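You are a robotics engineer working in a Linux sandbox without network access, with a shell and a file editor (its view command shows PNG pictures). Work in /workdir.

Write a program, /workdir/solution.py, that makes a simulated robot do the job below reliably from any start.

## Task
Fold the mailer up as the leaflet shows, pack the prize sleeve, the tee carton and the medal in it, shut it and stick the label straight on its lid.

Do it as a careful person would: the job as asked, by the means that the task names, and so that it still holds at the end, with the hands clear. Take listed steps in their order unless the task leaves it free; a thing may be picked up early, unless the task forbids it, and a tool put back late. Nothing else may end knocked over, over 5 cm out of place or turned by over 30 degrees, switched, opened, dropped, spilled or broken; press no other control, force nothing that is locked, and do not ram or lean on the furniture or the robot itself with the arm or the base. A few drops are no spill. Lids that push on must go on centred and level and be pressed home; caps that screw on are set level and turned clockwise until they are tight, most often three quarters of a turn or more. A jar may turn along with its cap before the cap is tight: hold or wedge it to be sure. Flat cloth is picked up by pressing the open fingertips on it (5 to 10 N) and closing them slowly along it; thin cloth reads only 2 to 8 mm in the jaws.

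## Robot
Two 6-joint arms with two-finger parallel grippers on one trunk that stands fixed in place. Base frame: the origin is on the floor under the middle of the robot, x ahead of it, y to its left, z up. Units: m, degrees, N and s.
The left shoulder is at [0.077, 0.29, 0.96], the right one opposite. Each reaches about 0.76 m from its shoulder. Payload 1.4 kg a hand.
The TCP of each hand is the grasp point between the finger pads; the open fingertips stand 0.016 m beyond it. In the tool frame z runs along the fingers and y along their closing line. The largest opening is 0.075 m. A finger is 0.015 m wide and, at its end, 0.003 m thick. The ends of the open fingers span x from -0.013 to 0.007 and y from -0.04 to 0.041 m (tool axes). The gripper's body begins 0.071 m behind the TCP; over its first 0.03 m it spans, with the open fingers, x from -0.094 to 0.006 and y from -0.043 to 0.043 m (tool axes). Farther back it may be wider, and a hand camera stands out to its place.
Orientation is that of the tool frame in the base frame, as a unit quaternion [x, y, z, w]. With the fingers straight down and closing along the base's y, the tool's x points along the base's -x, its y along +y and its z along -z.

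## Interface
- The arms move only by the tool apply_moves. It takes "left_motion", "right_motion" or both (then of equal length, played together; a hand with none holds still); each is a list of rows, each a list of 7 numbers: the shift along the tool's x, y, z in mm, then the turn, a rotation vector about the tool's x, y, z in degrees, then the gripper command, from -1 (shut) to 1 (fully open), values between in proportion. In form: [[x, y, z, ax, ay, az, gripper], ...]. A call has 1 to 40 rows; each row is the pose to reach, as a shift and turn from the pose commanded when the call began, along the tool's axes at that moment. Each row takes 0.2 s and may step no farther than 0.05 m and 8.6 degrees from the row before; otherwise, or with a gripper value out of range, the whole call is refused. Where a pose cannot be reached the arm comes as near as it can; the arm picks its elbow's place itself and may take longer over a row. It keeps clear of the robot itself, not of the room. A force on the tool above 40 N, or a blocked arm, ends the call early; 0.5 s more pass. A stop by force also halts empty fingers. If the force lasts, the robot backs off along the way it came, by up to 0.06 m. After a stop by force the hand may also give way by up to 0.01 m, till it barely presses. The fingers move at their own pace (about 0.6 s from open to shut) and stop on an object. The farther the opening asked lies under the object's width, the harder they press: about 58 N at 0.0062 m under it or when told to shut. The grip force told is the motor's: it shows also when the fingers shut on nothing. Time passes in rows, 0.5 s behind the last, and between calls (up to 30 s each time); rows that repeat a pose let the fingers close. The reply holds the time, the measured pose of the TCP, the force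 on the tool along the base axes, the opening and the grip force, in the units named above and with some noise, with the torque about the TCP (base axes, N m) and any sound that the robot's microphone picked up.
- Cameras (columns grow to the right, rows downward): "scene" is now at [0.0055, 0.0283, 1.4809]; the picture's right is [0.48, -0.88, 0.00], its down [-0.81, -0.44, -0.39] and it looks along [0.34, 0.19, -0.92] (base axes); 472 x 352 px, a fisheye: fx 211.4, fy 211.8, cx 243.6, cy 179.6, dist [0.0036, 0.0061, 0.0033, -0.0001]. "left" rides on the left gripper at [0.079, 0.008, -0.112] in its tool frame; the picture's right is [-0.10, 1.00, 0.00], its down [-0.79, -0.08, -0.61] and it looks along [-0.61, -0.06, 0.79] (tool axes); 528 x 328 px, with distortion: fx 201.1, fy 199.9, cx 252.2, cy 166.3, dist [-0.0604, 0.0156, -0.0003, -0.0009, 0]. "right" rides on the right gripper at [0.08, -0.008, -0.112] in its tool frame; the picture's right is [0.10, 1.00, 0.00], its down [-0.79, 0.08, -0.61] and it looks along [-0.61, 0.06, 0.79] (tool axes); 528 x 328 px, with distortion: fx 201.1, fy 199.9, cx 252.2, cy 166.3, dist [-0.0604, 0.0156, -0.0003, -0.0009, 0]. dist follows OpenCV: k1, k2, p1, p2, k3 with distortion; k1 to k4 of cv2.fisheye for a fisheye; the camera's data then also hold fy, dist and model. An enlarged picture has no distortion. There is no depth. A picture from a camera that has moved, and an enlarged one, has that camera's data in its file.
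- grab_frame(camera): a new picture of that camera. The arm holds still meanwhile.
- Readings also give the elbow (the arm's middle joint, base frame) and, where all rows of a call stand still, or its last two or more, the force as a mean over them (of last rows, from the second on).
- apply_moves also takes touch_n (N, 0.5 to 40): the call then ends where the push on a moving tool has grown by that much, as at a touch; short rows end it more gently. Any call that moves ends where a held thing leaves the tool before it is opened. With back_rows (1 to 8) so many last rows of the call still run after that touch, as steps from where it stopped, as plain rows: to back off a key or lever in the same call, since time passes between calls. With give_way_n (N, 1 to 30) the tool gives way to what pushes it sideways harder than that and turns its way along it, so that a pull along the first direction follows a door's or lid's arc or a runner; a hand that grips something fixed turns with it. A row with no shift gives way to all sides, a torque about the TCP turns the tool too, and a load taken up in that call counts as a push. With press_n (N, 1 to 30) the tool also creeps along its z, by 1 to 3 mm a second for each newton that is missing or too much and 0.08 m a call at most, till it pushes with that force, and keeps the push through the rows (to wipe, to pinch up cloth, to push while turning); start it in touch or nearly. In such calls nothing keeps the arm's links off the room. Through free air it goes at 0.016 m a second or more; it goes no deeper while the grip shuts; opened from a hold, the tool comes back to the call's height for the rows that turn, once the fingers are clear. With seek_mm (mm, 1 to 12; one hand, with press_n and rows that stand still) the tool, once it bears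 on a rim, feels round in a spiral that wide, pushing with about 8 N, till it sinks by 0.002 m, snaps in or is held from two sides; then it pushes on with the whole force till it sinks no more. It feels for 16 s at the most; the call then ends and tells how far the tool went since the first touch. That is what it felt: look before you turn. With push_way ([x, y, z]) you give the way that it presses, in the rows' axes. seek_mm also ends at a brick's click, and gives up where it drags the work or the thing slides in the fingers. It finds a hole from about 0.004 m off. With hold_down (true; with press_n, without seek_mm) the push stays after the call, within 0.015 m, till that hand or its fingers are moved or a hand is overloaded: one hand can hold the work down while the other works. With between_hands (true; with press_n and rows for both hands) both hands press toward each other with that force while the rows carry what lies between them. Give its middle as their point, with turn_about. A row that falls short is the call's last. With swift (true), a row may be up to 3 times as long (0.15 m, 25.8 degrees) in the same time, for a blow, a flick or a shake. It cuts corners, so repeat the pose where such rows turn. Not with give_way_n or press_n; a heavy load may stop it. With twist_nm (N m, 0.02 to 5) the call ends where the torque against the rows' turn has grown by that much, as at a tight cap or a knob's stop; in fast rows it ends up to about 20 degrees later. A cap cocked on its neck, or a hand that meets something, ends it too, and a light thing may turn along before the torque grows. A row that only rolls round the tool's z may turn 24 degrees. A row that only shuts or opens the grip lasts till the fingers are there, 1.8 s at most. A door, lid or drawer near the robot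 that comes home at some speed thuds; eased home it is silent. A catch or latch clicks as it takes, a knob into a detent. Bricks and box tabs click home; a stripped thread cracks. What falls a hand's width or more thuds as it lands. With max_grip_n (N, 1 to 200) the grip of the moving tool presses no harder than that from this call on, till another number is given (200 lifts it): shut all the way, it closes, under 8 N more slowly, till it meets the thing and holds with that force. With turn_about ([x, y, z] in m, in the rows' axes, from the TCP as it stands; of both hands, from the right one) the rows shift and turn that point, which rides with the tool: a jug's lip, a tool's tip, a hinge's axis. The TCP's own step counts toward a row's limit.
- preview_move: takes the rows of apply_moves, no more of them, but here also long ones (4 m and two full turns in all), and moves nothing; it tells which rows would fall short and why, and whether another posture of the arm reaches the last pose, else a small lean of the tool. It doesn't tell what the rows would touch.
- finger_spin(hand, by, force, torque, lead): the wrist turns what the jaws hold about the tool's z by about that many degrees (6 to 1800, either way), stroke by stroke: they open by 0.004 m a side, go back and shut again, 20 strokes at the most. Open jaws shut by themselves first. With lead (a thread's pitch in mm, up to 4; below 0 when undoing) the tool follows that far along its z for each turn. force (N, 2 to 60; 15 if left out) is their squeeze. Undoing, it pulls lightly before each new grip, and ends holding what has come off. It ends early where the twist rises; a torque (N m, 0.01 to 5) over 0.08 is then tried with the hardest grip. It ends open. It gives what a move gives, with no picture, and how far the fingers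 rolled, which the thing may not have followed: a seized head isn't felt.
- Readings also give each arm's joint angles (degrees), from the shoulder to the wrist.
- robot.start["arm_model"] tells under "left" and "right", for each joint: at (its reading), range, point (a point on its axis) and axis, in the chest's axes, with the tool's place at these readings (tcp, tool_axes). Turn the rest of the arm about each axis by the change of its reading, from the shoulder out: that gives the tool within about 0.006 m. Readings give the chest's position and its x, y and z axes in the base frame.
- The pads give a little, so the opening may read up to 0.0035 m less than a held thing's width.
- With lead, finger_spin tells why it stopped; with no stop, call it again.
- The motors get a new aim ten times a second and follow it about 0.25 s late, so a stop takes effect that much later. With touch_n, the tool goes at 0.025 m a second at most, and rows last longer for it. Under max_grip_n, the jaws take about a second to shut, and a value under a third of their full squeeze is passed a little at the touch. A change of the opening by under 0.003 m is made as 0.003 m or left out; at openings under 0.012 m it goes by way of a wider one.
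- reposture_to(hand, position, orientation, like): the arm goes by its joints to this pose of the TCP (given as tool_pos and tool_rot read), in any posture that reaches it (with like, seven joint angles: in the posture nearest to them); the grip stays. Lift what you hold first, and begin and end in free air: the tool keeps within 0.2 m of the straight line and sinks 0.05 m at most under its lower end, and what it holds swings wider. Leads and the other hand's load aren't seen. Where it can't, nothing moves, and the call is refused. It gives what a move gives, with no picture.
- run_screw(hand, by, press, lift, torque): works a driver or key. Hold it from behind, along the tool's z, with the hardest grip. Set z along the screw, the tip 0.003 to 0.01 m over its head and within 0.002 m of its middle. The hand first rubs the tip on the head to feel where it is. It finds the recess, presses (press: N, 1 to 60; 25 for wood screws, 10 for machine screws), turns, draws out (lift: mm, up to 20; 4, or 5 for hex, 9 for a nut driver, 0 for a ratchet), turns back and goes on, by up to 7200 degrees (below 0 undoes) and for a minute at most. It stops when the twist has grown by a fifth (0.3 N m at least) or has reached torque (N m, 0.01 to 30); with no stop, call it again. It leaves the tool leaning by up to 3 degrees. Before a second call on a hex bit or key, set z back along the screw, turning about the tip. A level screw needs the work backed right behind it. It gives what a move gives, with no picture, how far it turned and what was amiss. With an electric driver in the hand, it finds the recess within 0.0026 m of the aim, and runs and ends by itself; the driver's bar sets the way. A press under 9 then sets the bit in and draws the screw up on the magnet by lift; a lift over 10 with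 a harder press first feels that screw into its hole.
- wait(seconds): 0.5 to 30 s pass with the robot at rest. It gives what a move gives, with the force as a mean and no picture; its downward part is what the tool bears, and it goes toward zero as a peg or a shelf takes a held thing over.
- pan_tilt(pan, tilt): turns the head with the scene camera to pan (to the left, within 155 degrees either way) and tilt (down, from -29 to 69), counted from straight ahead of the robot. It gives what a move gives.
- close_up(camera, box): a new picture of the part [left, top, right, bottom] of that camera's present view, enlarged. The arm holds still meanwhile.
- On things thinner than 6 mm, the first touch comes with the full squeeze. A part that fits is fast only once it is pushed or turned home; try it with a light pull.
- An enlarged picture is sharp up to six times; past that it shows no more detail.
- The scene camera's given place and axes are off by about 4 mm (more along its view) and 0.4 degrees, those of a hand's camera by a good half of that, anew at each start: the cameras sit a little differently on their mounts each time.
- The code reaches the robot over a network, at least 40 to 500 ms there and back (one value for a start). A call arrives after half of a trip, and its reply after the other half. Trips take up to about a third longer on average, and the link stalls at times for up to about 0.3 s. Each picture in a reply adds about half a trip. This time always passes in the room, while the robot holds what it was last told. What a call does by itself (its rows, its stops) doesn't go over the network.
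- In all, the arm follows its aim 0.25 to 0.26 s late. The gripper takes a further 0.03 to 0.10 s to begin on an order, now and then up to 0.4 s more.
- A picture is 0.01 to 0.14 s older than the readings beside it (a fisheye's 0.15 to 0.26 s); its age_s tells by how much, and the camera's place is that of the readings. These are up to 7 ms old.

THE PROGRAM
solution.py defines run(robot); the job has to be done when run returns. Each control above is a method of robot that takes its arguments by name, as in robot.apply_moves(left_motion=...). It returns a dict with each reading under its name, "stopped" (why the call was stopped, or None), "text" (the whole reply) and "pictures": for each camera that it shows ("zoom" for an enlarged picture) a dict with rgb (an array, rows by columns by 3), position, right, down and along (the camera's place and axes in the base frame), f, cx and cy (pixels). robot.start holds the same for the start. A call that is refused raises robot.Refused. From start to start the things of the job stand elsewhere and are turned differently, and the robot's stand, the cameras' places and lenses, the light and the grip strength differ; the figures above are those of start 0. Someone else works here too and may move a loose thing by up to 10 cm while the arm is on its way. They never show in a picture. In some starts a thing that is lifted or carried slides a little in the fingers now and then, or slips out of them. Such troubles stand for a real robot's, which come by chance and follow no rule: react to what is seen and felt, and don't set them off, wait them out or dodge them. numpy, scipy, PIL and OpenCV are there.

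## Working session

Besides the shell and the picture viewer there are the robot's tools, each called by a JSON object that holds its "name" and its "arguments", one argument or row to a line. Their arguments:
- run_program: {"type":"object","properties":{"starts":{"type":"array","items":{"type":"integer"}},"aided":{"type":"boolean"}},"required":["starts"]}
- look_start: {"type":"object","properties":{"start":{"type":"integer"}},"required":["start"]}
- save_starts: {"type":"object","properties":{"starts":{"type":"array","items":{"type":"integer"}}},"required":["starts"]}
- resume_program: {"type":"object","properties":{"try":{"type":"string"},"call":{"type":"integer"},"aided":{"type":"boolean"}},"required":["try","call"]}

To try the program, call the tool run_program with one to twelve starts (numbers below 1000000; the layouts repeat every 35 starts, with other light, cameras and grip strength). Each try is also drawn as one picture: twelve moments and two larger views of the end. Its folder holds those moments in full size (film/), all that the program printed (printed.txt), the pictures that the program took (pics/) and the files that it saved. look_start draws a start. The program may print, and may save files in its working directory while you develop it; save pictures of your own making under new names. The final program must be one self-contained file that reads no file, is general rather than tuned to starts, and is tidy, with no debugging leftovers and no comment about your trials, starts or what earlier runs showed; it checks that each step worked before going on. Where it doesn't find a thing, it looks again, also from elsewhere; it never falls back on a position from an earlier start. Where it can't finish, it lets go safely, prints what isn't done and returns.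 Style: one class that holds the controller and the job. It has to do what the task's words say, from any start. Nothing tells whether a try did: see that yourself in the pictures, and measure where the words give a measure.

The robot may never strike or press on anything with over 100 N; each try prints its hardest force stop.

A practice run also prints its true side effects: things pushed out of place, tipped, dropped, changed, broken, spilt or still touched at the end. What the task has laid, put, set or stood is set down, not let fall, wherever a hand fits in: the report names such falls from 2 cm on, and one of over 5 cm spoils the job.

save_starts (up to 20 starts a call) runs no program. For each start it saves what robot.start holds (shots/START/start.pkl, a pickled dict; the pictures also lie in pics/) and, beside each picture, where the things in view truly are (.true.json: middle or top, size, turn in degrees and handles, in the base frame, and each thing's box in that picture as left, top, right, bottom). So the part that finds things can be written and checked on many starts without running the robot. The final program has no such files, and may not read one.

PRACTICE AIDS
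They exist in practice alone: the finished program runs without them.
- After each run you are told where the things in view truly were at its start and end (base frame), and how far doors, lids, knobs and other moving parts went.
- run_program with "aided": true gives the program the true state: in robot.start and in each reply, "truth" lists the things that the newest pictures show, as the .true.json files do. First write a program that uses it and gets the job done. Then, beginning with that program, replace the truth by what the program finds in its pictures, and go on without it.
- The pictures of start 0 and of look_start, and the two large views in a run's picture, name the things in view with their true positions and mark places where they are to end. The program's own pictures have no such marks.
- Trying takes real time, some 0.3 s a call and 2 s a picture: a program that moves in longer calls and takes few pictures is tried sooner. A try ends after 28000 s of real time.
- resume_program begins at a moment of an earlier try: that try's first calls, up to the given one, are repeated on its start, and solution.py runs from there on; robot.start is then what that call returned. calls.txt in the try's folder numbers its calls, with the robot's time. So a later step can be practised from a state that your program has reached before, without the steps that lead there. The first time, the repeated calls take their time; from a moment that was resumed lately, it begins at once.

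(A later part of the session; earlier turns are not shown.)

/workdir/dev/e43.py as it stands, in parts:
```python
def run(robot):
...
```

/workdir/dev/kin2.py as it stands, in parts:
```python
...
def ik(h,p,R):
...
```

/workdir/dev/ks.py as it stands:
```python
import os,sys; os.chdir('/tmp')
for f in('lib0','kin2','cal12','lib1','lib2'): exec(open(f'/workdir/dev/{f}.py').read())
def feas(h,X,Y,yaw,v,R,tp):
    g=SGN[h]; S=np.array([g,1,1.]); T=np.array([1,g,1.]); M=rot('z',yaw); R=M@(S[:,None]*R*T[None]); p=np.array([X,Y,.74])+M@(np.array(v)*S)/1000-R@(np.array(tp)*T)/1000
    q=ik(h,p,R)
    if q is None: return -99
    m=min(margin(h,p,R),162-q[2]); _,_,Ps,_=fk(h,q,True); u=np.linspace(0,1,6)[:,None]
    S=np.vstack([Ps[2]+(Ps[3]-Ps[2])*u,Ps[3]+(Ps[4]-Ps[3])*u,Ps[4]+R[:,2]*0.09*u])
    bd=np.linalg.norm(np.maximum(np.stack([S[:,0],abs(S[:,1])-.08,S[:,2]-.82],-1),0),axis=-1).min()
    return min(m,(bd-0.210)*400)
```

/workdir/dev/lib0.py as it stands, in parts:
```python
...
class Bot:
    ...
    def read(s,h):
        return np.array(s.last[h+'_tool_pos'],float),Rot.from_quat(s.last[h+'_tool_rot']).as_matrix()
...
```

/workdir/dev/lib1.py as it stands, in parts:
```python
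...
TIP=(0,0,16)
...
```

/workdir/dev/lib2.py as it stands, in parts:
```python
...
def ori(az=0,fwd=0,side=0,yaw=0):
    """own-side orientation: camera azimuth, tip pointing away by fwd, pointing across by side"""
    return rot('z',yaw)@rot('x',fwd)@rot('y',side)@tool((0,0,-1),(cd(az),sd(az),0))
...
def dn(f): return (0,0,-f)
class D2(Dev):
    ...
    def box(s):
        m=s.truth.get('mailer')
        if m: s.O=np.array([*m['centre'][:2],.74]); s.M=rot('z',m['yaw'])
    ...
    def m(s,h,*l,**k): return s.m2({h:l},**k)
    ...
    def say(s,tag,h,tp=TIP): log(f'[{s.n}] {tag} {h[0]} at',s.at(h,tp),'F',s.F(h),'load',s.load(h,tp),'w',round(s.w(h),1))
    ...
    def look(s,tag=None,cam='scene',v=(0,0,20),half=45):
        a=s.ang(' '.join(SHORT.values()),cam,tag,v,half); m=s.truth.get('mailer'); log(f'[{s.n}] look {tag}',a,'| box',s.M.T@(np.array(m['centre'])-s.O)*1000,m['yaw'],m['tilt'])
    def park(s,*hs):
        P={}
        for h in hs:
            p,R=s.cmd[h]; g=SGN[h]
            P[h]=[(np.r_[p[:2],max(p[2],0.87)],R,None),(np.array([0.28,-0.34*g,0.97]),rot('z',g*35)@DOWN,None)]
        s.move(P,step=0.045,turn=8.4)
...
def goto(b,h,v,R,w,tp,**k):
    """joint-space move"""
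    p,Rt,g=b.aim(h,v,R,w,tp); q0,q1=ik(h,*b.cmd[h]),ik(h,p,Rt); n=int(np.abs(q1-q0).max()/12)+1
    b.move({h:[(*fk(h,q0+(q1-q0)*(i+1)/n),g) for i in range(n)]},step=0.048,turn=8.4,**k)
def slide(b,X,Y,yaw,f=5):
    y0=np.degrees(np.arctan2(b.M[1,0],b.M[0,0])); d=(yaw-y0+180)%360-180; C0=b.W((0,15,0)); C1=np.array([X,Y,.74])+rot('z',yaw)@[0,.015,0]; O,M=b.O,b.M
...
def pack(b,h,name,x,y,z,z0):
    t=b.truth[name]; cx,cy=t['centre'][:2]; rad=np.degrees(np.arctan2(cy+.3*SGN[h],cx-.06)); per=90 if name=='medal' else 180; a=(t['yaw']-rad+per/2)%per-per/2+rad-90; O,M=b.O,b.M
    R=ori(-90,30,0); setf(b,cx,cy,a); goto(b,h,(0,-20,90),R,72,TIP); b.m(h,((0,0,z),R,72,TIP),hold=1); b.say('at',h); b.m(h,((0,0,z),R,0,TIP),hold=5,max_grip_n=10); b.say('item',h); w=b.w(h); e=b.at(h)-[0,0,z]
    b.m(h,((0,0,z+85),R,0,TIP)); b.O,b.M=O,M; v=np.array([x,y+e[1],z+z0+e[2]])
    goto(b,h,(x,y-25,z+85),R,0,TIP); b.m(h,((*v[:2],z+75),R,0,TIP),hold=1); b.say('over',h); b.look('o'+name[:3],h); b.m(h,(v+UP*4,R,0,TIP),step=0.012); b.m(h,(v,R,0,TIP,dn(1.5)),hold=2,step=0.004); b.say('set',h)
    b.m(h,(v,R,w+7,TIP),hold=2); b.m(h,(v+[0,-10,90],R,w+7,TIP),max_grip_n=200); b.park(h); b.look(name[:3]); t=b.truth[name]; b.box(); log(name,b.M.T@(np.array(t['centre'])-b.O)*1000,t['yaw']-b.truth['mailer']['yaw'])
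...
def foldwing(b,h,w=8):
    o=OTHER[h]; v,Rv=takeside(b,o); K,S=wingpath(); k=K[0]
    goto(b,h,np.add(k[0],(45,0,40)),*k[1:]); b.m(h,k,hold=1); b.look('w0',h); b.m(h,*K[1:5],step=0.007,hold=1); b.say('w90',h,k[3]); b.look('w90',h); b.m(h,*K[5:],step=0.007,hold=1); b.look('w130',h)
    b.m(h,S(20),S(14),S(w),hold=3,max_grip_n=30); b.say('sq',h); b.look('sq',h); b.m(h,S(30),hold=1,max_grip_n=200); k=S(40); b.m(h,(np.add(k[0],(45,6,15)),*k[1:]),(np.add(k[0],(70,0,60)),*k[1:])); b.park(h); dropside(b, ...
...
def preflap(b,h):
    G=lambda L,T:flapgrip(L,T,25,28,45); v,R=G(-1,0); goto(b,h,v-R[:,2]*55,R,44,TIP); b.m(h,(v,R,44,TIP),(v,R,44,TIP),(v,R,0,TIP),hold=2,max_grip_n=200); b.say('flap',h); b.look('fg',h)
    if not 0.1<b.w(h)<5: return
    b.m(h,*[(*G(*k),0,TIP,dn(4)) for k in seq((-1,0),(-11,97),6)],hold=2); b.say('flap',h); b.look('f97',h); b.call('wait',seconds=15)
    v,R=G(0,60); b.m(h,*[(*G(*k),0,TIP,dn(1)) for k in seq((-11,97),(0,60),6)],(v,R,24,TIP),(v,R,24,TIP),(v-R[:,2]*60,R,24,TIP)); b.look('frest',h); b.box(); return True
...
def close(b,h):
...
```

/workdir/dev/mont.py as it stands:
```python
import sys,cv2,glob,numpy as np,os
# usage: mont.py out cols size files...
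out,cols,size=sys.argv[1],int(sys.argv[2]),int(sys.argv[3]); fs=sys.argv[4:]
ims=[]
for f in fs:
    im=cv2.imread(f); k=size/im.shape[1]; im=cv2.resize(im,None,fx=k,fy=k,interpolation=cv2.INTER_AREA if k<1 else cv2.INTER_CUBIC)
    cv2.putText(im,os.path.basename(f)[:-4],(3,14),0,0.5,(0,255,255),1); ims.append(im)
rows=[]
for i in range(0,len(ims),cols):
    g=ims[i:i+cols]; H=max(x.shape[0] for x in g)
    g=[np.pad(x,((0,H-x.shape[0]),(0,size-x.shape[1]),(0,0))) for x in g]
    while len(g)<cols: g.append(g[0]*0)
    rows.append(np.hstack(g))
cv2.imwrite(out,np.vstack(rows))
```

```bash
cd /workdir; for f in e32 e33 e34 e39; do echo "--- $f"; cat dev/$f.py; done; echo; cat dev/model.py
```

```text
--- e32
def run(robot):
    b=D2(robot); h,o='left','right'; b.dz={'left':0,'right':-3}
    b.call('pan_tilt',pan=0,tilt=60); b.park(h,'right'); b.look(); 
    shift(b,h,'tee carton',.40,.47,-65,6); shift(b,h,'prize sleeve',.53,.44,-70,20); b.park(h); b.look(); b.box()
    for i in range(1):
        slide(b,0.43,0.06,-34); b.look('slide',h); b.box(); log(b.O)
    b.park('right')
    goto(b,h,(40,-80,80),ori(0,0,15),75,TIP)
    for tops in((3,10,18,23),(4,12,18,24),(4,14,22,28),(4,14,22,30)):
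        a0,Rp,A=pinch(b,h,(35,-111),(0,-1),15,tops,F=20,sq=15,cl=8)
        unpinch(b,h,a0,Rp,A,tops[-1]); b.look(None,h); b.box()
    ln=22; R=lambda th:ori(0,90-th,ln); B=FP(40); x=-32
    arc=lambda a,r:(x,-49-r*cd(a),1.4+r*sd(a))
    b.m(h,((x,-125,60),R(45),40,B),((x,-118,12),R(34),40,B)); b.m(h,((x,-112,4),R(34),40,B),((x,-82,4),R(34),40,B),step=0.007,hold=1); b.say('under',h,B); log(b.ang('F',h,'under'))
    b.m(h,(arc(34,32),R(34),0,TIP),step=0.008,hold=2); b.say('grip',h); b.look('grip',h)
    if not 0.1<b.w(h)<5: return
    def rotate(a0,a1,r,f=5):
        b.m(h,*[(arc(a,r),R(a),0,TIP,dn(f)) for a in seq(a0,a1,6)],hold=2)
        b.say(f'rot{a1}',h); log('   Tq',b.Tq(h)*100,b.ang('F B',h,f'r{a1}'))
    rotate(34,45,32,3); rotate(45,65,32,4); rotate(65,100,32,6); rotate(100,148,32,7); rotate(148,120,32,5); rotate(120,85,32,2)
    b.m(h,(arc(85,32),R(85),30,TIP),(arc(85,90),R(85),30,TIP)); b.look('rest',h); b.look('end')
--- e33
def run(robot):
    b=D2(robot); h,o='left','right'; b.dz={'left':0,'right':-3}; b.look(); b.box()
    G=lambda th:wallgrip(th,-32,32,22)
    b.m(h,(G(76)[0]+UP*50,G(76)[1],36,TIP),(*G(76),36,TIP),(*G(76),36,TIP),(*G(76),0,TIP),hold=2,max_grip_n=200)
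    b.m(h,*[(*G(a),0,TIP,dn(6)) for a in seq(76,150,7)],hold=2); log(b.ang('F',h)); b.call('wait',seconds=20); log(b.ang('F',h))
    b.m(h,*[(*G(a),0,TIP,dn(2)) for a in seq(150,85,7)],(*G(85),30,TIP),(*G(85),30,TIP),(G(85)[0]+UP*70,G(85)[1],30,TIP)); b.look('rest',h); b.box()
    goto(b,h,(95,72,110),ori(-90,10,0),75,TIP)
    for tops in((3,10,20,30),(4,14,26,36)):
        a0,Rp,A=pinch(b,h,(129,72),(1,0),10,tops,F=15,sq=9,cl=8,tag='p',names='Lbe B')
        unpinch(b,h,a0,Rp,A,tops[-1]); b.look(None,h); b.box()
    E=lambda th,ph,psi,e=27,r=27:eargrip(1,th,ph,e,r,psi,1); R=E(0,40,8)[1]; B=FM(36)
    b.m(h,((140,74,60),R,36,B),((134,74,12),R,36,B)); b.m(h,((130,74,4),R,36,B),((108,74,4),R,36,B),step=0.007,hold=1); b.say('under',h,B); b.look('under',h)
    b.m(h,(*E(0,40,8,24,25),0,TIP),step=0.008,hold=2); b.say('grip',h); b.look('grip',h)
    if not 0.1<b.w(h)<5: return
    b.m(h,*[(*E(0,a,8,24,25),0,TIP,dn(3)) for a in seq(40,110,7)],hold=2); b.say('ear',h); b.look('ear',h); b.call('wait',seconds=8)
    b.m(h,*[(*E(0,a,8,24,25),0,TIP,dn(1)) for a in seq(110,65,7)],(*E(0,65,8,24,25),16,TIP),hold=1); b.look('rest',h); b.box()
    E2=lambda th,ph:E(th,ph,38,30,29)
    b.m(h,(*E2(0,65),16,TIP),(*E2(0,65),16,TIP),(*E2(0,65),0,TIP),hold=2); b.say('grip',h); b.look('grip2',h)
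    if not 0.1<b.w(h)<5: return
    b.m(h,*[(*E2(a,65),0,TIP,dn(4)) for a in seq(0,60,7)],hold=2); b.say('wall',h); b.look('w60',h)
    b.m(h,*[(*E2(a,65),0,TIP,dn(1)) for a in seq(60,35,7)]); carry(b,h,*E2(35,65),.42,.06,-70,0); b.look('c1',h)
    b.m(h,*[(*E2(a,65),0,TIP,dn(3)) for a in seq(35,50,7)]); carry(b,h,*E2(50,65),.41,.05,-100,1); b.look('c2',h)
    for k0,k1 in(((50,65),(85,25)),((85,25),(105,0)),((105,0),(146,0))):
        b.m(h,*[(*E2(*k),0,TIP,dn(6)) for k in seq(k0,k1,6)],hold=2); b.say('wall',h); b.look(f'w{k1[0]}',h)
    b.look('sc'); b.call('wait',seconds=20)
    b.m(h,*[(*E2(a,0),0,TIP,dn(2)) for a in seq(146,83,7)]); carry(b,h,*E2(83,0),.41,.05,-90,0); b.look('c3',h); b.look('sc')
--- e34
def run(robot):
    b=D2(robot); h,o='left','right'; b.dz={'left':0,'right':-3}; b.look(); b.box()
    p=b.at(h); R=b.true(h)[1]; b.go(h,None,None,-.3,hold=2); b.go(h,b.cmd[h][0]-R[:,2]*.04+UP*.02); b.go(h,b.cmd[h][0]+UP*.05,hold=2); resync(b,h); b.look('free'); b.box()
    for h,o in(('left','right'),('right','left')):
        if h=='right':
            v,R=takefront(b,o); carry(b,o,v,R,.41,.06,-76,0); dropfront(b,o,v,R); b.look(); b.box()
        goto(b,o,(135,0,110),ori(0,0,30),50,TIP); b.hold(o,(135,0),ori(0,0,30),12,w=50)
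        swing(b,h,lambda ph:eargrip(1,np.interp(ph,[0,60],[83,76]),ph,30,30,38,1),(3,5),138,35,8,'be')
        swing(b,h,lambda ph:eargrip(-1,86,ph,29,33,100,-1),(-3,5),145,35,4,'fe')
        b.park(h); lift(b,o); b.park(o); b.look('ears'); b.box()
--- e39
def run(robot):
    b=D2(robot); b.dz={'left':0,'right':-3}; b.look(); b.box()
    side(b,'left',.41,.04,True,1) and side(b,'right',.41,.06,False,1)

exec(open('/workdir/dev/ks.py').read())
EAR=[(80,52),(88,54.5),(124,55.5),(124,88),(99.5,102.5),(80,104)]
PAN={ # parent, hinge axis, hinge place, polygon (right half)
 'O':(None,None,0,[(-83.3,-49),(83.3,-49),(83.3,49),(-83.3,49)]),
 'F':('O','y',-49,[(-80,-49),(80,-49),(80,-106),(-80,-106)]),
 'B':('O','y',49,[(-80,49),(80,49),(80,106.3),(-80,106.3)]),
 'L':('B','y',106.3,[(-72,106.3),(72,106.3),(72,200.6),(-72,200.6)]),
 'T':('L','y',200.6,[(-66.5,200.6),(66.5,200.6),(66.5,228),(59.5,245),(43,251.5),(-43,251.5),(-59.5,245),(-66.5,228)])}
for n,s in(('R',1),('L',-1)):
    mm=lambda P:[(x*s,y) for x,y in P]
    PAN[n+'fe']=('F','x',80*s,mm([(x,-y) for x,y in EAR])); PAN[n+'be']=('B','x',80*s,mm(EAR))
    PAN[n+'w']=('L','x',72*s,mm([(72,108),(90,115),(103,126),(119,148),(119,177),(72,194)]))
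    PAN[n+'o']=('O','x',83.3*s,mm([(83.3,-50.3),(140.3,-50.3),(140.3,50.3),(83.3,50.3)]))
    PAN[n+'t']=(n+'o','x',140.3*s,mm([(140.3,-46.3),(147.2,-46.3),(147.2,46.3),(140.3,46.3)]))
    PAN[n+'i']=(n+'t','x',147.2*s,mm([(147.2,-46.3),(201,-43.3),(201,43.3),(147.2,46.3)]))
def frames(A):
    T={}
    for n,(p,ax,c,_) in PAN.items():
        if p is None: T[n]=(np.eye(3),np.array([0,0,1.35])); continue
        a=A.get(n,0)*np.sign(c); R=rot('x',a) if ax=='y' else rot('y',-a); o=np.array([0,c,0.]) if ax=='y' else np.array([c,0,0.])
        T[n]=(T[p][0]@R,T[p][1]+T[p][0]@(o-R@o))
    return T
def fill(P,st=3):
    P=np.array(P,np.float32); G=np.stack(np.meshgrid(np.arange(P[:,0].min(),P[:,0].max(),st),np.arange(P[:,1].min(),P[:,1].max(),st)),-1).reshape(-1,2)
    G=G[[cv2.pointPolygonTest(P,(float(a),float(b)),False)>=0 for a,b in G]]
    E=np.vstack([np.linspace(a,b,int(np.linalg.norm(b-a)/st)+2) for a,b in zip(P,np.roll(P,1,0))]); G=np.vstack([G,E]); return np.c_[G,np.zeros(len(G))]
PTS={n:fill(v[3]) for n,v in PAN.items()}
def boxd(P,lo,hi):
    d=np.maximum(np.array(lo)-P,P-np.array(hi)); return np.linalg.norm(np.maximum(d,0),axis=1)+np.minimum(d.max(1),0)
def handd(P,w):
    """distance of tool-frame points (own-side) to the parts of the hand"""
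    x,y,z=P.T; L=16-z; ay=abs(y)-w/2; th=np.interp(L,[0,26,60],[3,8,25])
    d=np.stack([-L,L-87,x-7,(-13-.7*L-x)*.82,-ay,(ay-th)*.93],1); f=np.linalg.norm(np.maximum(d,0),axis=1)+np.minimum(d.max(1),0)
    body=np.minimum(boxd(P,(-94,-43,-101),(6,43,-71)),np.maximum(np.hypot(x+44,y)-36,np.maximum(z+101,-260-z)))
    cam=np.minimum(boxd(P,(65,-24,-135),(102,10,-100)),boxd(P,(0,-12,-135),(70,12,-118)))
    return dict(f=f,body=body,cam=cam)
def handpts(w):
    P=[(x,s*(w/2+t),16-L) for s in(1,-1) for L,T in((0,3),(26,8),(60,25),(87,25)) for t in(0,T) for x in(7,-13-.7*L)]
    P+=[(x,y,z) for x in(-94,6) for y in(-43,43) for z in(-71,-101)]+[(x,y,z) for x in(65,102) for y in(-24,10) for z in(-135,-100)]
    P+=[(-44+36*cd(a),36*sd(a),z) for a in range(0,360,45) for z in(-101,-200)]
    return np.array(P,float)
def clear(A,v,R,w,tp,skip=()):
    p=np.array(v,float)-R@np.array(tp,float); T=frames(A); out=[((handpts(w)@R.T+p)[:,2].min(),'table')]
    for n in PAN:
        P=(PTS[n]@T[n][0].T+T[n][1]-p)@R
        for k,d in handd(P,w).items():
            if not(k=='f' and n in skip): out.append((d.min()-1.35,k+'-'+n))
    out.sort(); return out
def best(h,poses,Xs=(.34,.38,.42,.46),Ys=(0.03,),yaws=(-135,-120,-105,-90,-75,-60,-45)):
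    for Y in Ys:
      for X in Xs: print(f'  {h} X{X} Y{Y}',' '.join(f'{y}:{min(feas(h,X,Y,y,v,R,tp) for v,R,w,tp in poses):4.0f}' for y in yaws))
def show(tag,A,pose,skip=()): print(tag,' '.join(f'{n}:{d:.0f}' for d,n in clear(A,*pose,skip=skip)[:3]))
def world(h,X,Y,yaw,v,R,w,tp):
    g=SGN[h]; S=np.array([g,1,1.]); T=np.array([1,g,1.]); M=rot('z',yaw); R=M@(S[:,None]*R*T[None])
    return np.array([X,Y,.74])*1000+M@(np.array(v)*S)-R@(np.array(tp)*T),R
def armdist(B,pl,pr):
    D={}
    for h,po in(('left',pl),('right',pr)):
        p,R=world(h,*B,*po); q=ik(h,p/1000,R)
        if q is None: return -99
        Ps=fk(h,q,True)[2]*1000; u=np.linspace(0,1,8)[:,None]; T=np.array([1,SGN[h],1])
        H=handpts(po[2]); H=np.vstack([H,(H+np.roll(H,1,0))/2])
        D[h]=(p,R,T,po[2],(H*T)@R.T+p,np.vstack([Ps[2]+(Ps[3]-Ps[2])*u,Ps[3]+(Ps[4]-Ps[3])*u]))
    d=np.linalg.norm(D['left'][5][:,None]-D['right'][5][None],axis=-1).min()-85
    for a,c in(('left','right'),('right','left')):
        p,R,T,w=D[a][:4]; d=min(d,*(x.min() for x in handd((D[c][4]-p)@R*T,w).values()),*(x.min()-42 for x in handd((D[c][5]-p)@R*T,w).values()))
    return d
```

```bash
cd /workdir; python3 - <<'E'
s=open('dev/lib2.py').read()
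s=s.replace("goto(b,h,(x,y-25,z+85),R,0,TIP); b.m(h,((*v[:2],z+75),R,0,TIP),hold=1)","goto(b,h,(210,-25,z+85),R,0,TIP); b.m(h,((x,-25,z+85),R,0,TIP),((*v[:2],z+75),R,0,TIP),hold=1)")
s=s.replace("q0,q1=ik(h,*b.cmd[h]),ik(h,p,Rt); n=","q0,q1=ik(h,*b.cmd[h]),ik(h,p,Rt)\n    if q0 is None or q1 is None: raise RuntimeError('no ik')\n    n=")
open('dev/lib2.py','w').write(s)
open('dev/e44.py','w').write('''def run(robot):
    b=D2(robot); b.dz={'left':0,'right':-3}; o,h='left','right'; b.look('s'); b.box()
    pack(b,'left','prize sleeve',33,7,27,2.7); pack(b,'left','tee carton',-22,5,8,2.7); pack(b,'right','medal',22,5,8,20.7)
    foldwing(b,'left'); foldwing(b,'right')
    goto(b,o,(95,0,130),ori(0,0,35),40,TIP); b.m(o,((85,0,68),ori(0,0,35),40,TIP),hold=1); b.m(o,((85,0,58),ori(0,0,35),40,TIP),((85,0,58),ori(0,0,35),40,TIP,dn(8)),step=0.006,hold=1); b.say('ridge',o)
    if preflap(b,h): close(b,h)
    b.m(o,((85,0,58),ori(0,0,35),40,TIP),((120,0,110),ori(0,0,35),40,TIP)); b.park(o); b.look('end')
''')
E
dev/mk e44; python3 dev/dry.py 12 .42 .06 -89;  grep -E 'NO IK|LIMIT' /tmp/log.txt | head; tail -5 runs/060_start12/calls.txt; sed -n 350,358p runs/060_start12/calls.txt
```

```text
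calls 112 time 180
392 719.3 s apply_moves
393 719.5 s close_up
394 722.0 s apply_moves
395 726.1 s apply_moves
396 727.0 s apply_moves
350 648.8 s apply_moves
351 649.0 s grab_frame
352 651.5 s apply_moves
353 651.7 s grab_frame
354 651.9 s close_up
355 654.6 s apply_moves
356 656.1 s apply_moves
357 660.0 s apply_moves
358 661.3 s apply_moves
```

{"name": "resume_program", "arguments": {
  "try": "060_start12",
  "call": 354,
  "aided": true
}}

```text
start 12: the program ran to its end; ended at 855 s after 112 calls; force stops 0; side effects: none; picture: runs/061_start12/film.png
truly, at the start (base frame, m): mailer middle [0.384, 0.056, 0.741], turned -91.0 degrees; prize sleeve middle [0.609, 0.286, 0.761], turned -170.0 degrees; mailer inside top [0.388, 0.056, 0.743], turned -91.0 degrees; tee carton middle [0.455, 0.383, 0.749], turned 111.0 degrees; medal middle [0.355, -0.209, 0.749], turned -172.0 degrees; label middle [0.602, -0.17, 0.804], turned -97.0 degrees; mailer right front ear middle [0.307, -0.044, 0.741], turned to -0.0 degrees (shut 90.0, open 0.0); mailer right outer wall middle [0.383, -0.056, 0.741], turned to -0.0 degrees (shut 90.0, open 0.0); mailer right wall top middle [0.383, -0.088, 0.741], turned to -0.0 degrees (shut 90.0, open 0.0); mailer front wall middle [0.307, 0.057, 0.741], turned to 0.0 degrees (shut 90.0, open 0.0); mailer right inner wall middle [0.382, -0.119, 0.741], turned to -0.0 degrees (shut 90.0, open 0.0); mailer right back ear middle [0.459, -0.046, 0.741], turned to 0.0 degrees (shut 90.0, open 0.0); mailer left front ear middle [0.309, 0.158, 0.741], turned to -0.0 degrees (shut 90.0, open 0.0); mailer back wall middle [0.462, 0.055, 0.741], turned to -0.0 degrees (shut 90.0, open 0.0); mailer left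 outer wall middle [0.385, 0.168, 0.741], turned to -0.0 degrees (shut 90.0, open 0.0); mailer right lid wing middle [0.537, -0.038, 0.741], turned to 0.0 degrees (shut 90.0, open 0.0)
truly, at the end (base frame, m): mailer middle [0.385, 0.055, 0.741], turned -115.0 degrees; prize sleeve middle [0.403, 0.089, 0.764], turned 156.0 degrees; mailer inside top [0.388, 0.053, 0.743], turned -115.0 degrees; tee carton middle [0.386, 0.036, 0.752], turned 155.0 degrees; medal middle [0.38, 0.035, 0.77], turned 154.0 degrees; label middle [0.602, -0.17, 0.804], turned -97.0 degrees; mailer left wall top middle [0.418, 0.128, 0.799], turned to 82.5 degrees (shut 90.0, open 0.0); mailer left front ear middle [0.393, 0.139, 0.769], turned to 89.4 degrees (shut 90.0, open 0.0); mailer left lid wing middle [0.464, 0.12, 0.846], turned to -0.6 degrees (shut 90.0, open 0.0); mailer left outer wall middle [0.42, 0.131, 0.77], turned to 89.6 degrees (shut 90.0, open 0.0); mailer left inner wall middle [0.417, 0.124, 0.772], turned to 96.7 degrees (shut 90.0, open 0.0); mailer tuck flap middle [0.405, 0.045, 0.908], turned to 49.1 degrees (shut 90.0, open 0.0); mailer right lid wing middle [0.387, -0.048, 0.846], turned to 0.5 degrees (shut 90.0, open 0.0); mailer front wall middle [0.34, 0.075, 0.77], turned to 89.5 degrees (shut 90.0, open 0.0); mailer lid middle [0.426, 0.036, 0.846], turned to 2.0 degrees (shut 90.0, open 0.0); mailer right wall top middle [0.351, -0.018, 0.799], turned to 84.7 degrees (shut 90.0, open 0.0)
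truly, parts that move: mailer right front ear turns from 90 (shut) to 0 (open) degrees: -0 at the start, -0 to 90 on the way, 89.4 at the end; mailer right outer wall turns from 90 (shut) to 0 (open) degrees: -0 at the start, -0 to 90.4 on the way, 89.5 at the end; mailer right wall top turns from 90 (shut) to 0 (open) degrees: -0 at the start, -0 to 98.5 on the way, 84.7 at the end; mailer front wall turns from 90 (shut) to 0 (open) degrees: 0 at the start, 0 to 89.5 on the way, 89.5 at the end; mailer right inner wall turns from 90 (shut) to 0 (open) degrees: -0 at the start, -0 to 109 on the way, 94.6 at the end; mailer right back ear turns from 90 (shut) to 0 (open) degrees: 0 at the start, 0 to 90 on the way, 89.4 at the end; mailer left front ear turns from 90 (shut) to 0 (open) degrees: -0 at the start, -0 to 89.5 on the way, 89.4 at the end; mailer back wall turns from 90 (shut) to 0 (open) degrees: -0 at the start, -0 to 91.3 on the way, 91.3 at the end
```

```bash
cd /workdir; dev/lg 5 400 | cut -c1-230; ls runs/061_start12/v_*
```

```text
[2] look s F=89.1 Lo=89.5 Lt=83.3 Li=96.0 Lfe=89.4 Lbe=89.4 Lw=-14.0 | box [0. 0. 1.] -89.0 0
[4] at l at [ 3.2 -1.1 32.3] F [-1.1 -1.5 -0.1] load [-0.4  1.5 -2.8] w 71.7
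[5] item l at [ 3.4  2.  32.5] F [0.2 0.6 0.5] load [-0.4  1.  -2.2] w 42.1
[8] over l at [ 38.3   6.8 101.6] F [-0.1 -0.9 -0.7] load [-0.6  0.4 -0.3] w 42.1
[9] look opri F=89.1 B=89.1 Lo=89.5 Lt=83.3 Li=96.0 Lfe=89.4 Lbe=89.4 Lw=-14.0 | box [-1.  1.  1.] -89.0 0
[11] set l at [37.7  8.  37.6] F [ 0.7 -3.   1.1] load [-0.8  1.1 -3.4] w 42.1
[15] look pri F=89.2 Lo=89.5 Lt=83.3 Li=96.0 Lfe=89.4 Lbe=89.4 Lw=-14.0 | box [-0.9  5.   1. ] -90.0 0
prize sleeve [-37.   2.  24.] -88.0
[17] at l at [ 5.5 -4.  15.2] F [ 0.4 -0.5  0.4] load [ 0.2  1.5 -3.8] w 72.1
[18] item l at [ 3.4 -3.8 12.2] F [-0.3 -0.3 -0.5] load [ 0.1  1.2 -2.5] w 38.5
[21] over l at [-17.8   0.5  82.5] F [ 0.7 -1.4 -0.7] load [-0.4 -0.2  0.1] w 38.5
[22] look otee F=89.2 B=89.2 Ro=89.5 Rt=84.8 Ri=94.4 Rfe=89.4 Rbe=89.4 | box [0. 0. 1.] -90.0 0
[24] set l at [-17.6   2.1  16.7] F [-1.1 -1.   3.4] load [-0.8  0.4 -2.4] w 38.5
[28] look tee F=89.3 Lo=89.5 Lt=83.3 Li=96.0 Lfe=89.4 Lbe=89.4 Lw=-14.0 | box [0. 0. 1.] -90.0 0
tee carton [16.  7. 12.] -89.0
[30] at r at [-1.9  1.5 12.5] F [-0.2 -0.2  1.1] load [ 0.2  2.8 -6.6] w 71.8
[31] item r at [-0.7 -0.5 10.2] F [ 0.2 -1.2 -0.4] load [ 0.1  1.6 -4. ] w 49.3
[34] over r at [22.6  2.1 85.3] F [ 1.7 -2.5 -0.4] load [-0.2  0.7 -1.1] w 49.3
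[35] look omed F=89.3 B=89.2 Ro=89.5 Rt=84.8 Ri=94.4 Rfe=89.4 Rbe=89.4 | box [0. 0. 1.] -90.0 0
[37] set r at [23.1  1.6 32.1] F [ 0.5 -0.2  1.8] load [-0.2  0.7 -2.4] w 49.3
[41] look med F=89.3 Lo=89.5 Lt=83.3 Li=96.0 Lfe=89.4 Lw=-14.0 Rt=84.8 | box [0. 0. 1.] -90.0 0
medal [22.  1. 30.] -89.0
[44] side r at [ 79.3 -29.   44. ] F [ 1.4 -0.6  6.4] load [-0.2  1.  -7.7] w 9.0
[47] look w0 F=89.4 B=89.6 Lt=83.3 Lw=-14.2 Ro=89.7 Rt=85.3 Ri=95.2 Rfe=89.4 | box [0. 0. 1.] -90.0 0
[48] w90 l at [ 84.4  39.4 113.1] F [1.3 1.8 0.1] load [-3.2 -1.1 -1.9] w 35.4
[49] look w90 F=89.4 L=7.8 Lo=89.5 Lt=83.3 Lw=10.5 Ro=89.7 Rt=85.3 Ri=95.1 Rfe=89.4 | box [0. 0. 1.] -90.0 0
[51] look w130 F=89.4 L=8.0 Lt=83.3 Lw=12.2 Ro=89.8 Rt=85.3 Ri=95.1 Rfe=89.4 | box [-0. -1.  2.] -90.0 0
[52] sq l at [ 69.   56.9 106.1] F [ 1.6 -0.3 -0.3] load [-3.1 -0.1 -2. ] w 7.0
[53] look sq F=89.4 L=3.6 Lt=83.3 Lw=6.0 Ro=89.8 Rt=85.3 Ri=95.1 Rfe=89.5 | box [-0. -1.  2.] -90.0 0
[59] look wing F=89.4 B=90.8 Lo=89.5 Lt=83.3 Li=96.0 Lfe=89.4 | box [-2. -4.  1.] -88.0 0
[62] side l at [ 82.  -24.9  44. ] F [ 1.  -1.1  7.3] load [-0.4  0.3 -6.7] w 9.2
[65] look w0 F=89.4 B=90.7 Lo=89.6 Lt=83.2 Li=97.2 Lfe=89.4 Rt=84.7 | box [-2.   0.1  1. ] -88.0 0
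[66] w90 r at [ 82.6  38.  112.4] F [2.1 2.3 0.3] load [-2.5 -1.  -0.9] w 36.2
[67] look w90 F=89.4 Lo=89.7 Lt=83.2 Li=97.2 Lfe=89.4 Ro=89.5 Rt=84.7 Ri=94.6 Rw=11.0 | box [-2.   0.1  2. ] -88.0 0
[69] look w130 F=89.5 L=9.3 Lo=89.8 Lt=83.2 Li=97.2 Lfe=89.5 Rt=84.7 Rw=9.6 | box [-2.   0.1  2. ] -88.0 0
[70] sq r at [ 65.8  55.6 110.1] F [ 1.4 -1.7  1. ] load [-2.5 -0.2 -2.4] w 7.0
[71] look sq F=89.5 L=4.1 Lo=89.9 Lt=83.2 Li=97.2 Lfe=89.5 Rt=84.7 Rw=3.4 | box [-2.   0.1  2. ] -88.0 0
[77] look wing F=89.5 Lo=89.5 Lt=82.5 Li=96.7 Lfe=89.4 Rt=84.7 | box [-0.1 -2.   1. ] -89.0 0
[80] ridge l at [101.6 -12.6  38.8] F [-0.2 -0.4  0. ] load [-0.9 -0.4 -2.2] w 39.6
[82] flap r at [ 24.4  57.1 186.7] F [ 0.8 -1.3  0. ] load [-0.9  0.8 -1.1] w 1.9
[83] look fg F=89.5 B=89.9 L=-3.5 Lo=89.5 Lt=82.5 Li=96.7 Lfe=89.4 | box [10.1  2.8  2. ] -88.0 0
[84] flap r at [ 23.7  41.4 151. ] F [-0.9 -0.8  3.8] load [-0.   0.8 -3. ] w 1.9
[85] look f97 F=89.5 T=92.0 Lo=89.5 Lt=82.5 Li=96.7 Lfe=89.4 Rt=84.7 | box [10.1  3.8  9. ] -88.0 9
[88] look frest F=89.5 B=89.4 T=54.0 Lo=89.5 Lt=82.5 Li=96.7 Lfe=89.4 | box [8.1 4.9 1. ] -89.0 0
[91] look c0 F=89.5 B=89.4 T=43.0 Lo=89.5 Lt=82.5 Li=96.7 Lfe=89.4 | box [1. 2. 1.] -87.0 0
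[92] c r at [ 22.5   8.6 148.5] F [0.1 0.9 3.2] load [-1.1 -0.6 -3.1] w 37.6
   want [ 22.   -0.7 140.9]
[93] look c10 T=43.4 Lo=89.5 Lt=82.5 Li=96.7 Lfe=89.4 Lbe=89.4 Rt=84.7 | box [1. 2. 1.] -88.0 0
[94] c r at [ 21.2  -0.9 138.1] F [1.9 2.4 6. ] load [-2.8 -0.7 -6.4] w 37.6
   want [ 22.  -23.  115.7]
[95] look c30 L=6.5 T=44.0 Lo=89.5 Lt=82.5 Li=96.7 Lfe=89.4 Lbe=89.4 Rt=84.7 | box [1. 2. 1.] -88.0 0
[96] c r at [ 15.4   1.1 124. ] F [2.9 0.9 6.5] load [-4.5  0.2 -9.3] w 37.9
   want [ 22.  -38.7  79.3]
[97] look c55 F=89.5 L=7.8 T=45.8 Lo=89.6 Lt=82.5 Li=96.7 Lfe=89.4 Rt=84.7 | box [-2.  1.  1.] -88.0 0
[98] c r at [ 13.2  -0.2 115.2] F [1.1 3.7 7. ] load [-3.4 -0.7 -8.2] w 41.5
   want [ 22.  -41.6  62.3]
[99] look c66 F=89.5 L=11.1 T=47.1 Lo=89.6 Lt=82.5 Li=96.7 Lfe=89.4 Rt=84.7 | box [-2.  1.  1.] -88.0 0
[101] look rel L=12.2 T=47.3 Lo=89.6 Lt=82.5 Li=96.7 Lfe=89.4 Rt=84.7 Ri=94.6 | box [-4.   1.1  1. ] -90.0 0
[102] down r at [ 13.3  25.9 138.1] F [ 3.5  0.3 13.2] load [ -4.8   1.6 -13.4] w 63.1
[103] look down F=89.5 L=12.2 T=48.8 Lo=89.6 Lt=82.5 Li=96.7 Lfe=89.4 Rt=84.7 | box [-4.   1.1  1. ] -90.0 0
[105] look press F=89.5 L=12.5 T=49.1 Lo=89.6 Lt=82.5 Li=96.7 Lfe=89.4 Rt=84.7 | box [-4.   1.1  1. ] -90.0 0
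[108] look off L=5.2 T=49.1 Lo=89.6 Lt=82.5 Li=96.7 Lfe=89.4 Rt=84.7 Ri=94.6 | box [ -2.7 -40.    1. ] -114.0 0
[112] look end F=89.5 L=2.0 T=49.1 Lo=89.6 Lt=82.5 Li=96.7 Lfe=89.4 Rt=84.7 | box [ -0.7 -40.    1. ] -115.0 0
runs/061_start12/v_002_s.png
runs/061_start12/v_009_opri.png
runs/061_start12/v_015_pri.png
runs/061_start12/v_022_otee.png
runs/061_start12/v_028_tee.png
runs/061_start12/v_035_omed.png
runs/061_start12/v_041_med.png
runs/061_start12/v_047_w0.png
runs/061_start12/v_049_w90.png
runs/061_start12/v_051_w130.png
runs/061_start12/v_053_sq.png
runs/061_start12/v_059_wing.png
runs/061_start12/v_065_w0.png
runs/061_start12/v_067_w90.png
runs/061_start12/v_069_w130.png
runs/061_start12/v_071_sq.png
runs/061_start12/v_077_wing.png
runs/061_start12/v_083_fg.png
runs/061_start12/v_085_f97.png
runs/061_start12/v_088_frest.png
runs/061_start12/v_091_c0.png
runs/061_start12/v_093_c10.png
runs/061_start12/v_095_c30.png
runs/061_start12/v_097_c55.png
runs/061_start12/v_099_c66.png
runs/061_start12/v_101_rel.png
runs/061_start12/v_103_down.png
runs/061_start12/v_105_press.png
runs/061_start12/v_108_off.png
runs/061_start12/v_112_end.png
```

View /workdir/t.png

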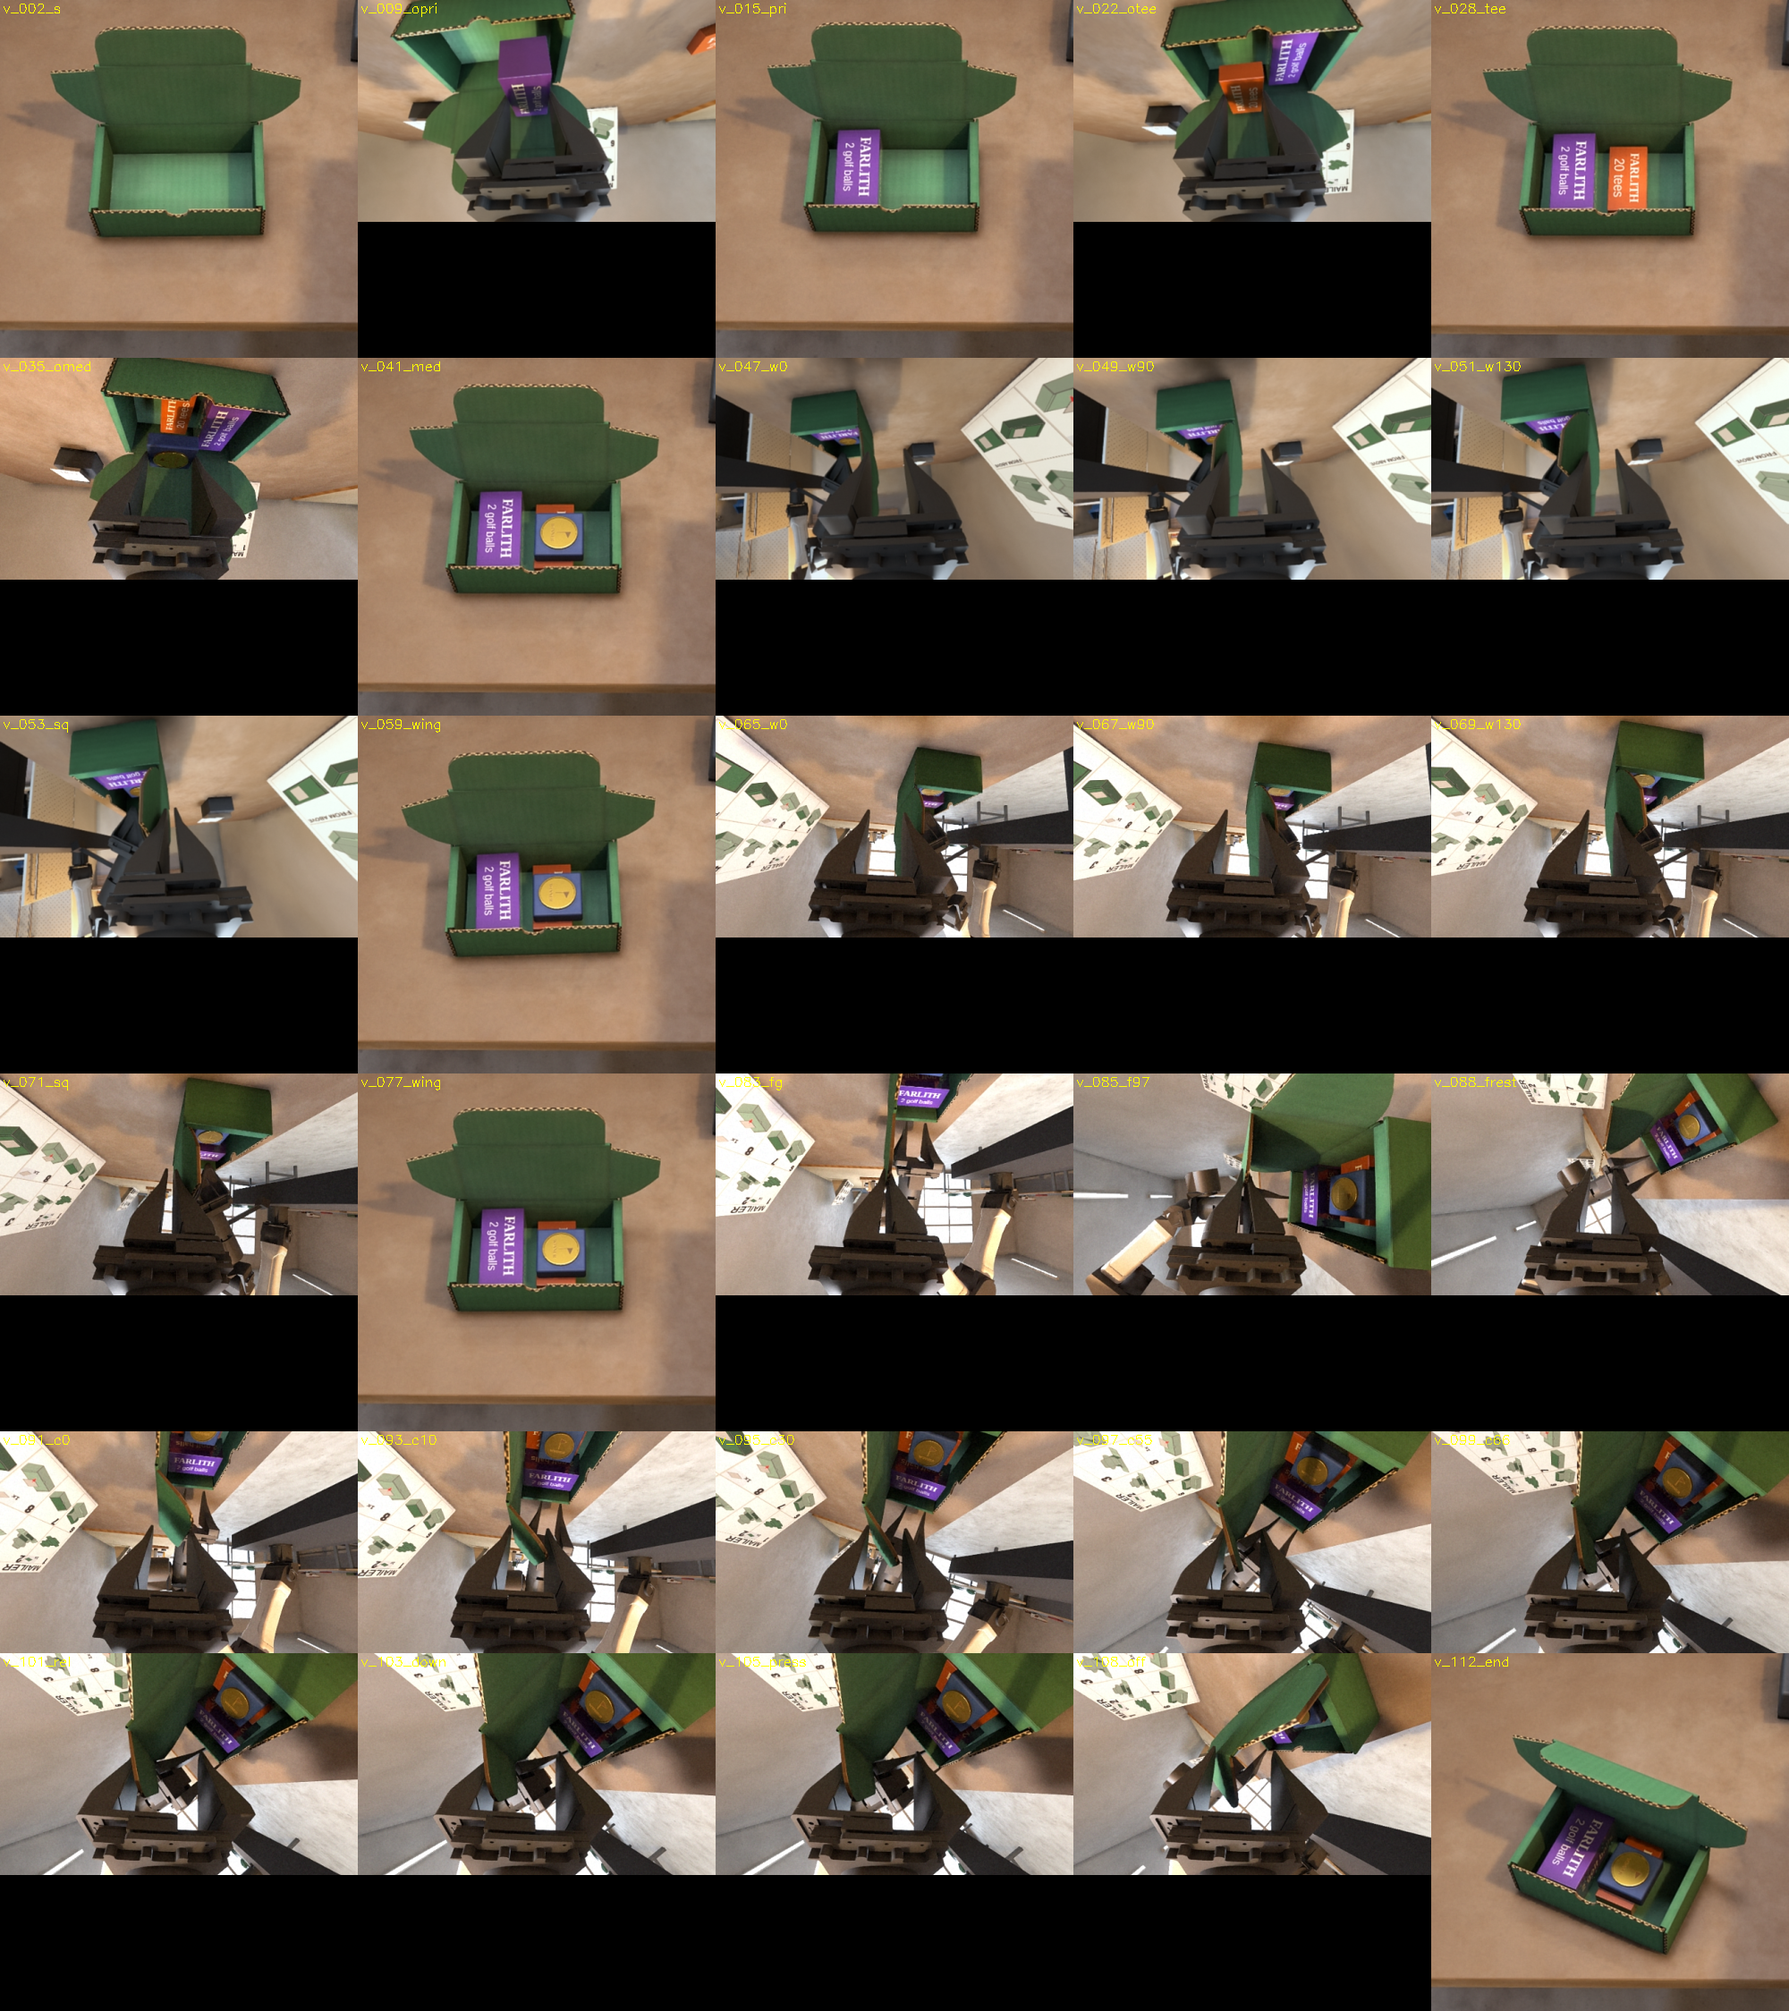

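```bash
cd /workdir/runs/061_start12; python3 ../../dev/mont.py /workdir/t.png 2 800 v_085* v_088* v_091* v_095*; sed -n '395,400p' calls.txt; cat ../../dev/ks.py
```

```text
395 721.3 s close_up
396 724.5 s apply_moves
397 728.7 s apply_moves
398 730.0 s apply_moves
399 732.6 s apply_moves
400 734.1 s apply_moves
import os,sys; os.chdir('/tmp')
for f in('lib0','kin2','cal12','lib1','lib2'): exec(open(f'/workdir/dev/{f}.py').read())
def feas(h,X,Y,yaw,v,R,tp):
    g=SGN[h]; S=np.array([g,1,1.]); T=np.array([1,g,1.]); M=rot('z',yaw); R=M@(S[:,None]*R*T[None]); p=np.array([X,Y,.74])+M@(np.array(v)*S)/1000-R@(np.array(tp)*T)/1000
    q=ik(h,p,R)
    if q is None: return -99
    m=min(margin(h,p,R),162-q[2]); _,_,Ps,_=fk(h,q,True); u=np.linspace(0,1,6)[:,None]
    S=np.vstack([Ps[2]+(Ps[3]-Ps[2])*u,Ps[3]+(Ps[4]-Ps[3])*u,Ps[4]+R[:,2]*0.09*u])
    bd=np.linalg.norm(np.maximum(np.stack([S[:,0],abs(S[:,1])-.08,S[:,2]-.82],-1),0),axis=-1).min()
    return min(m,(bd-0.210)*400)
```

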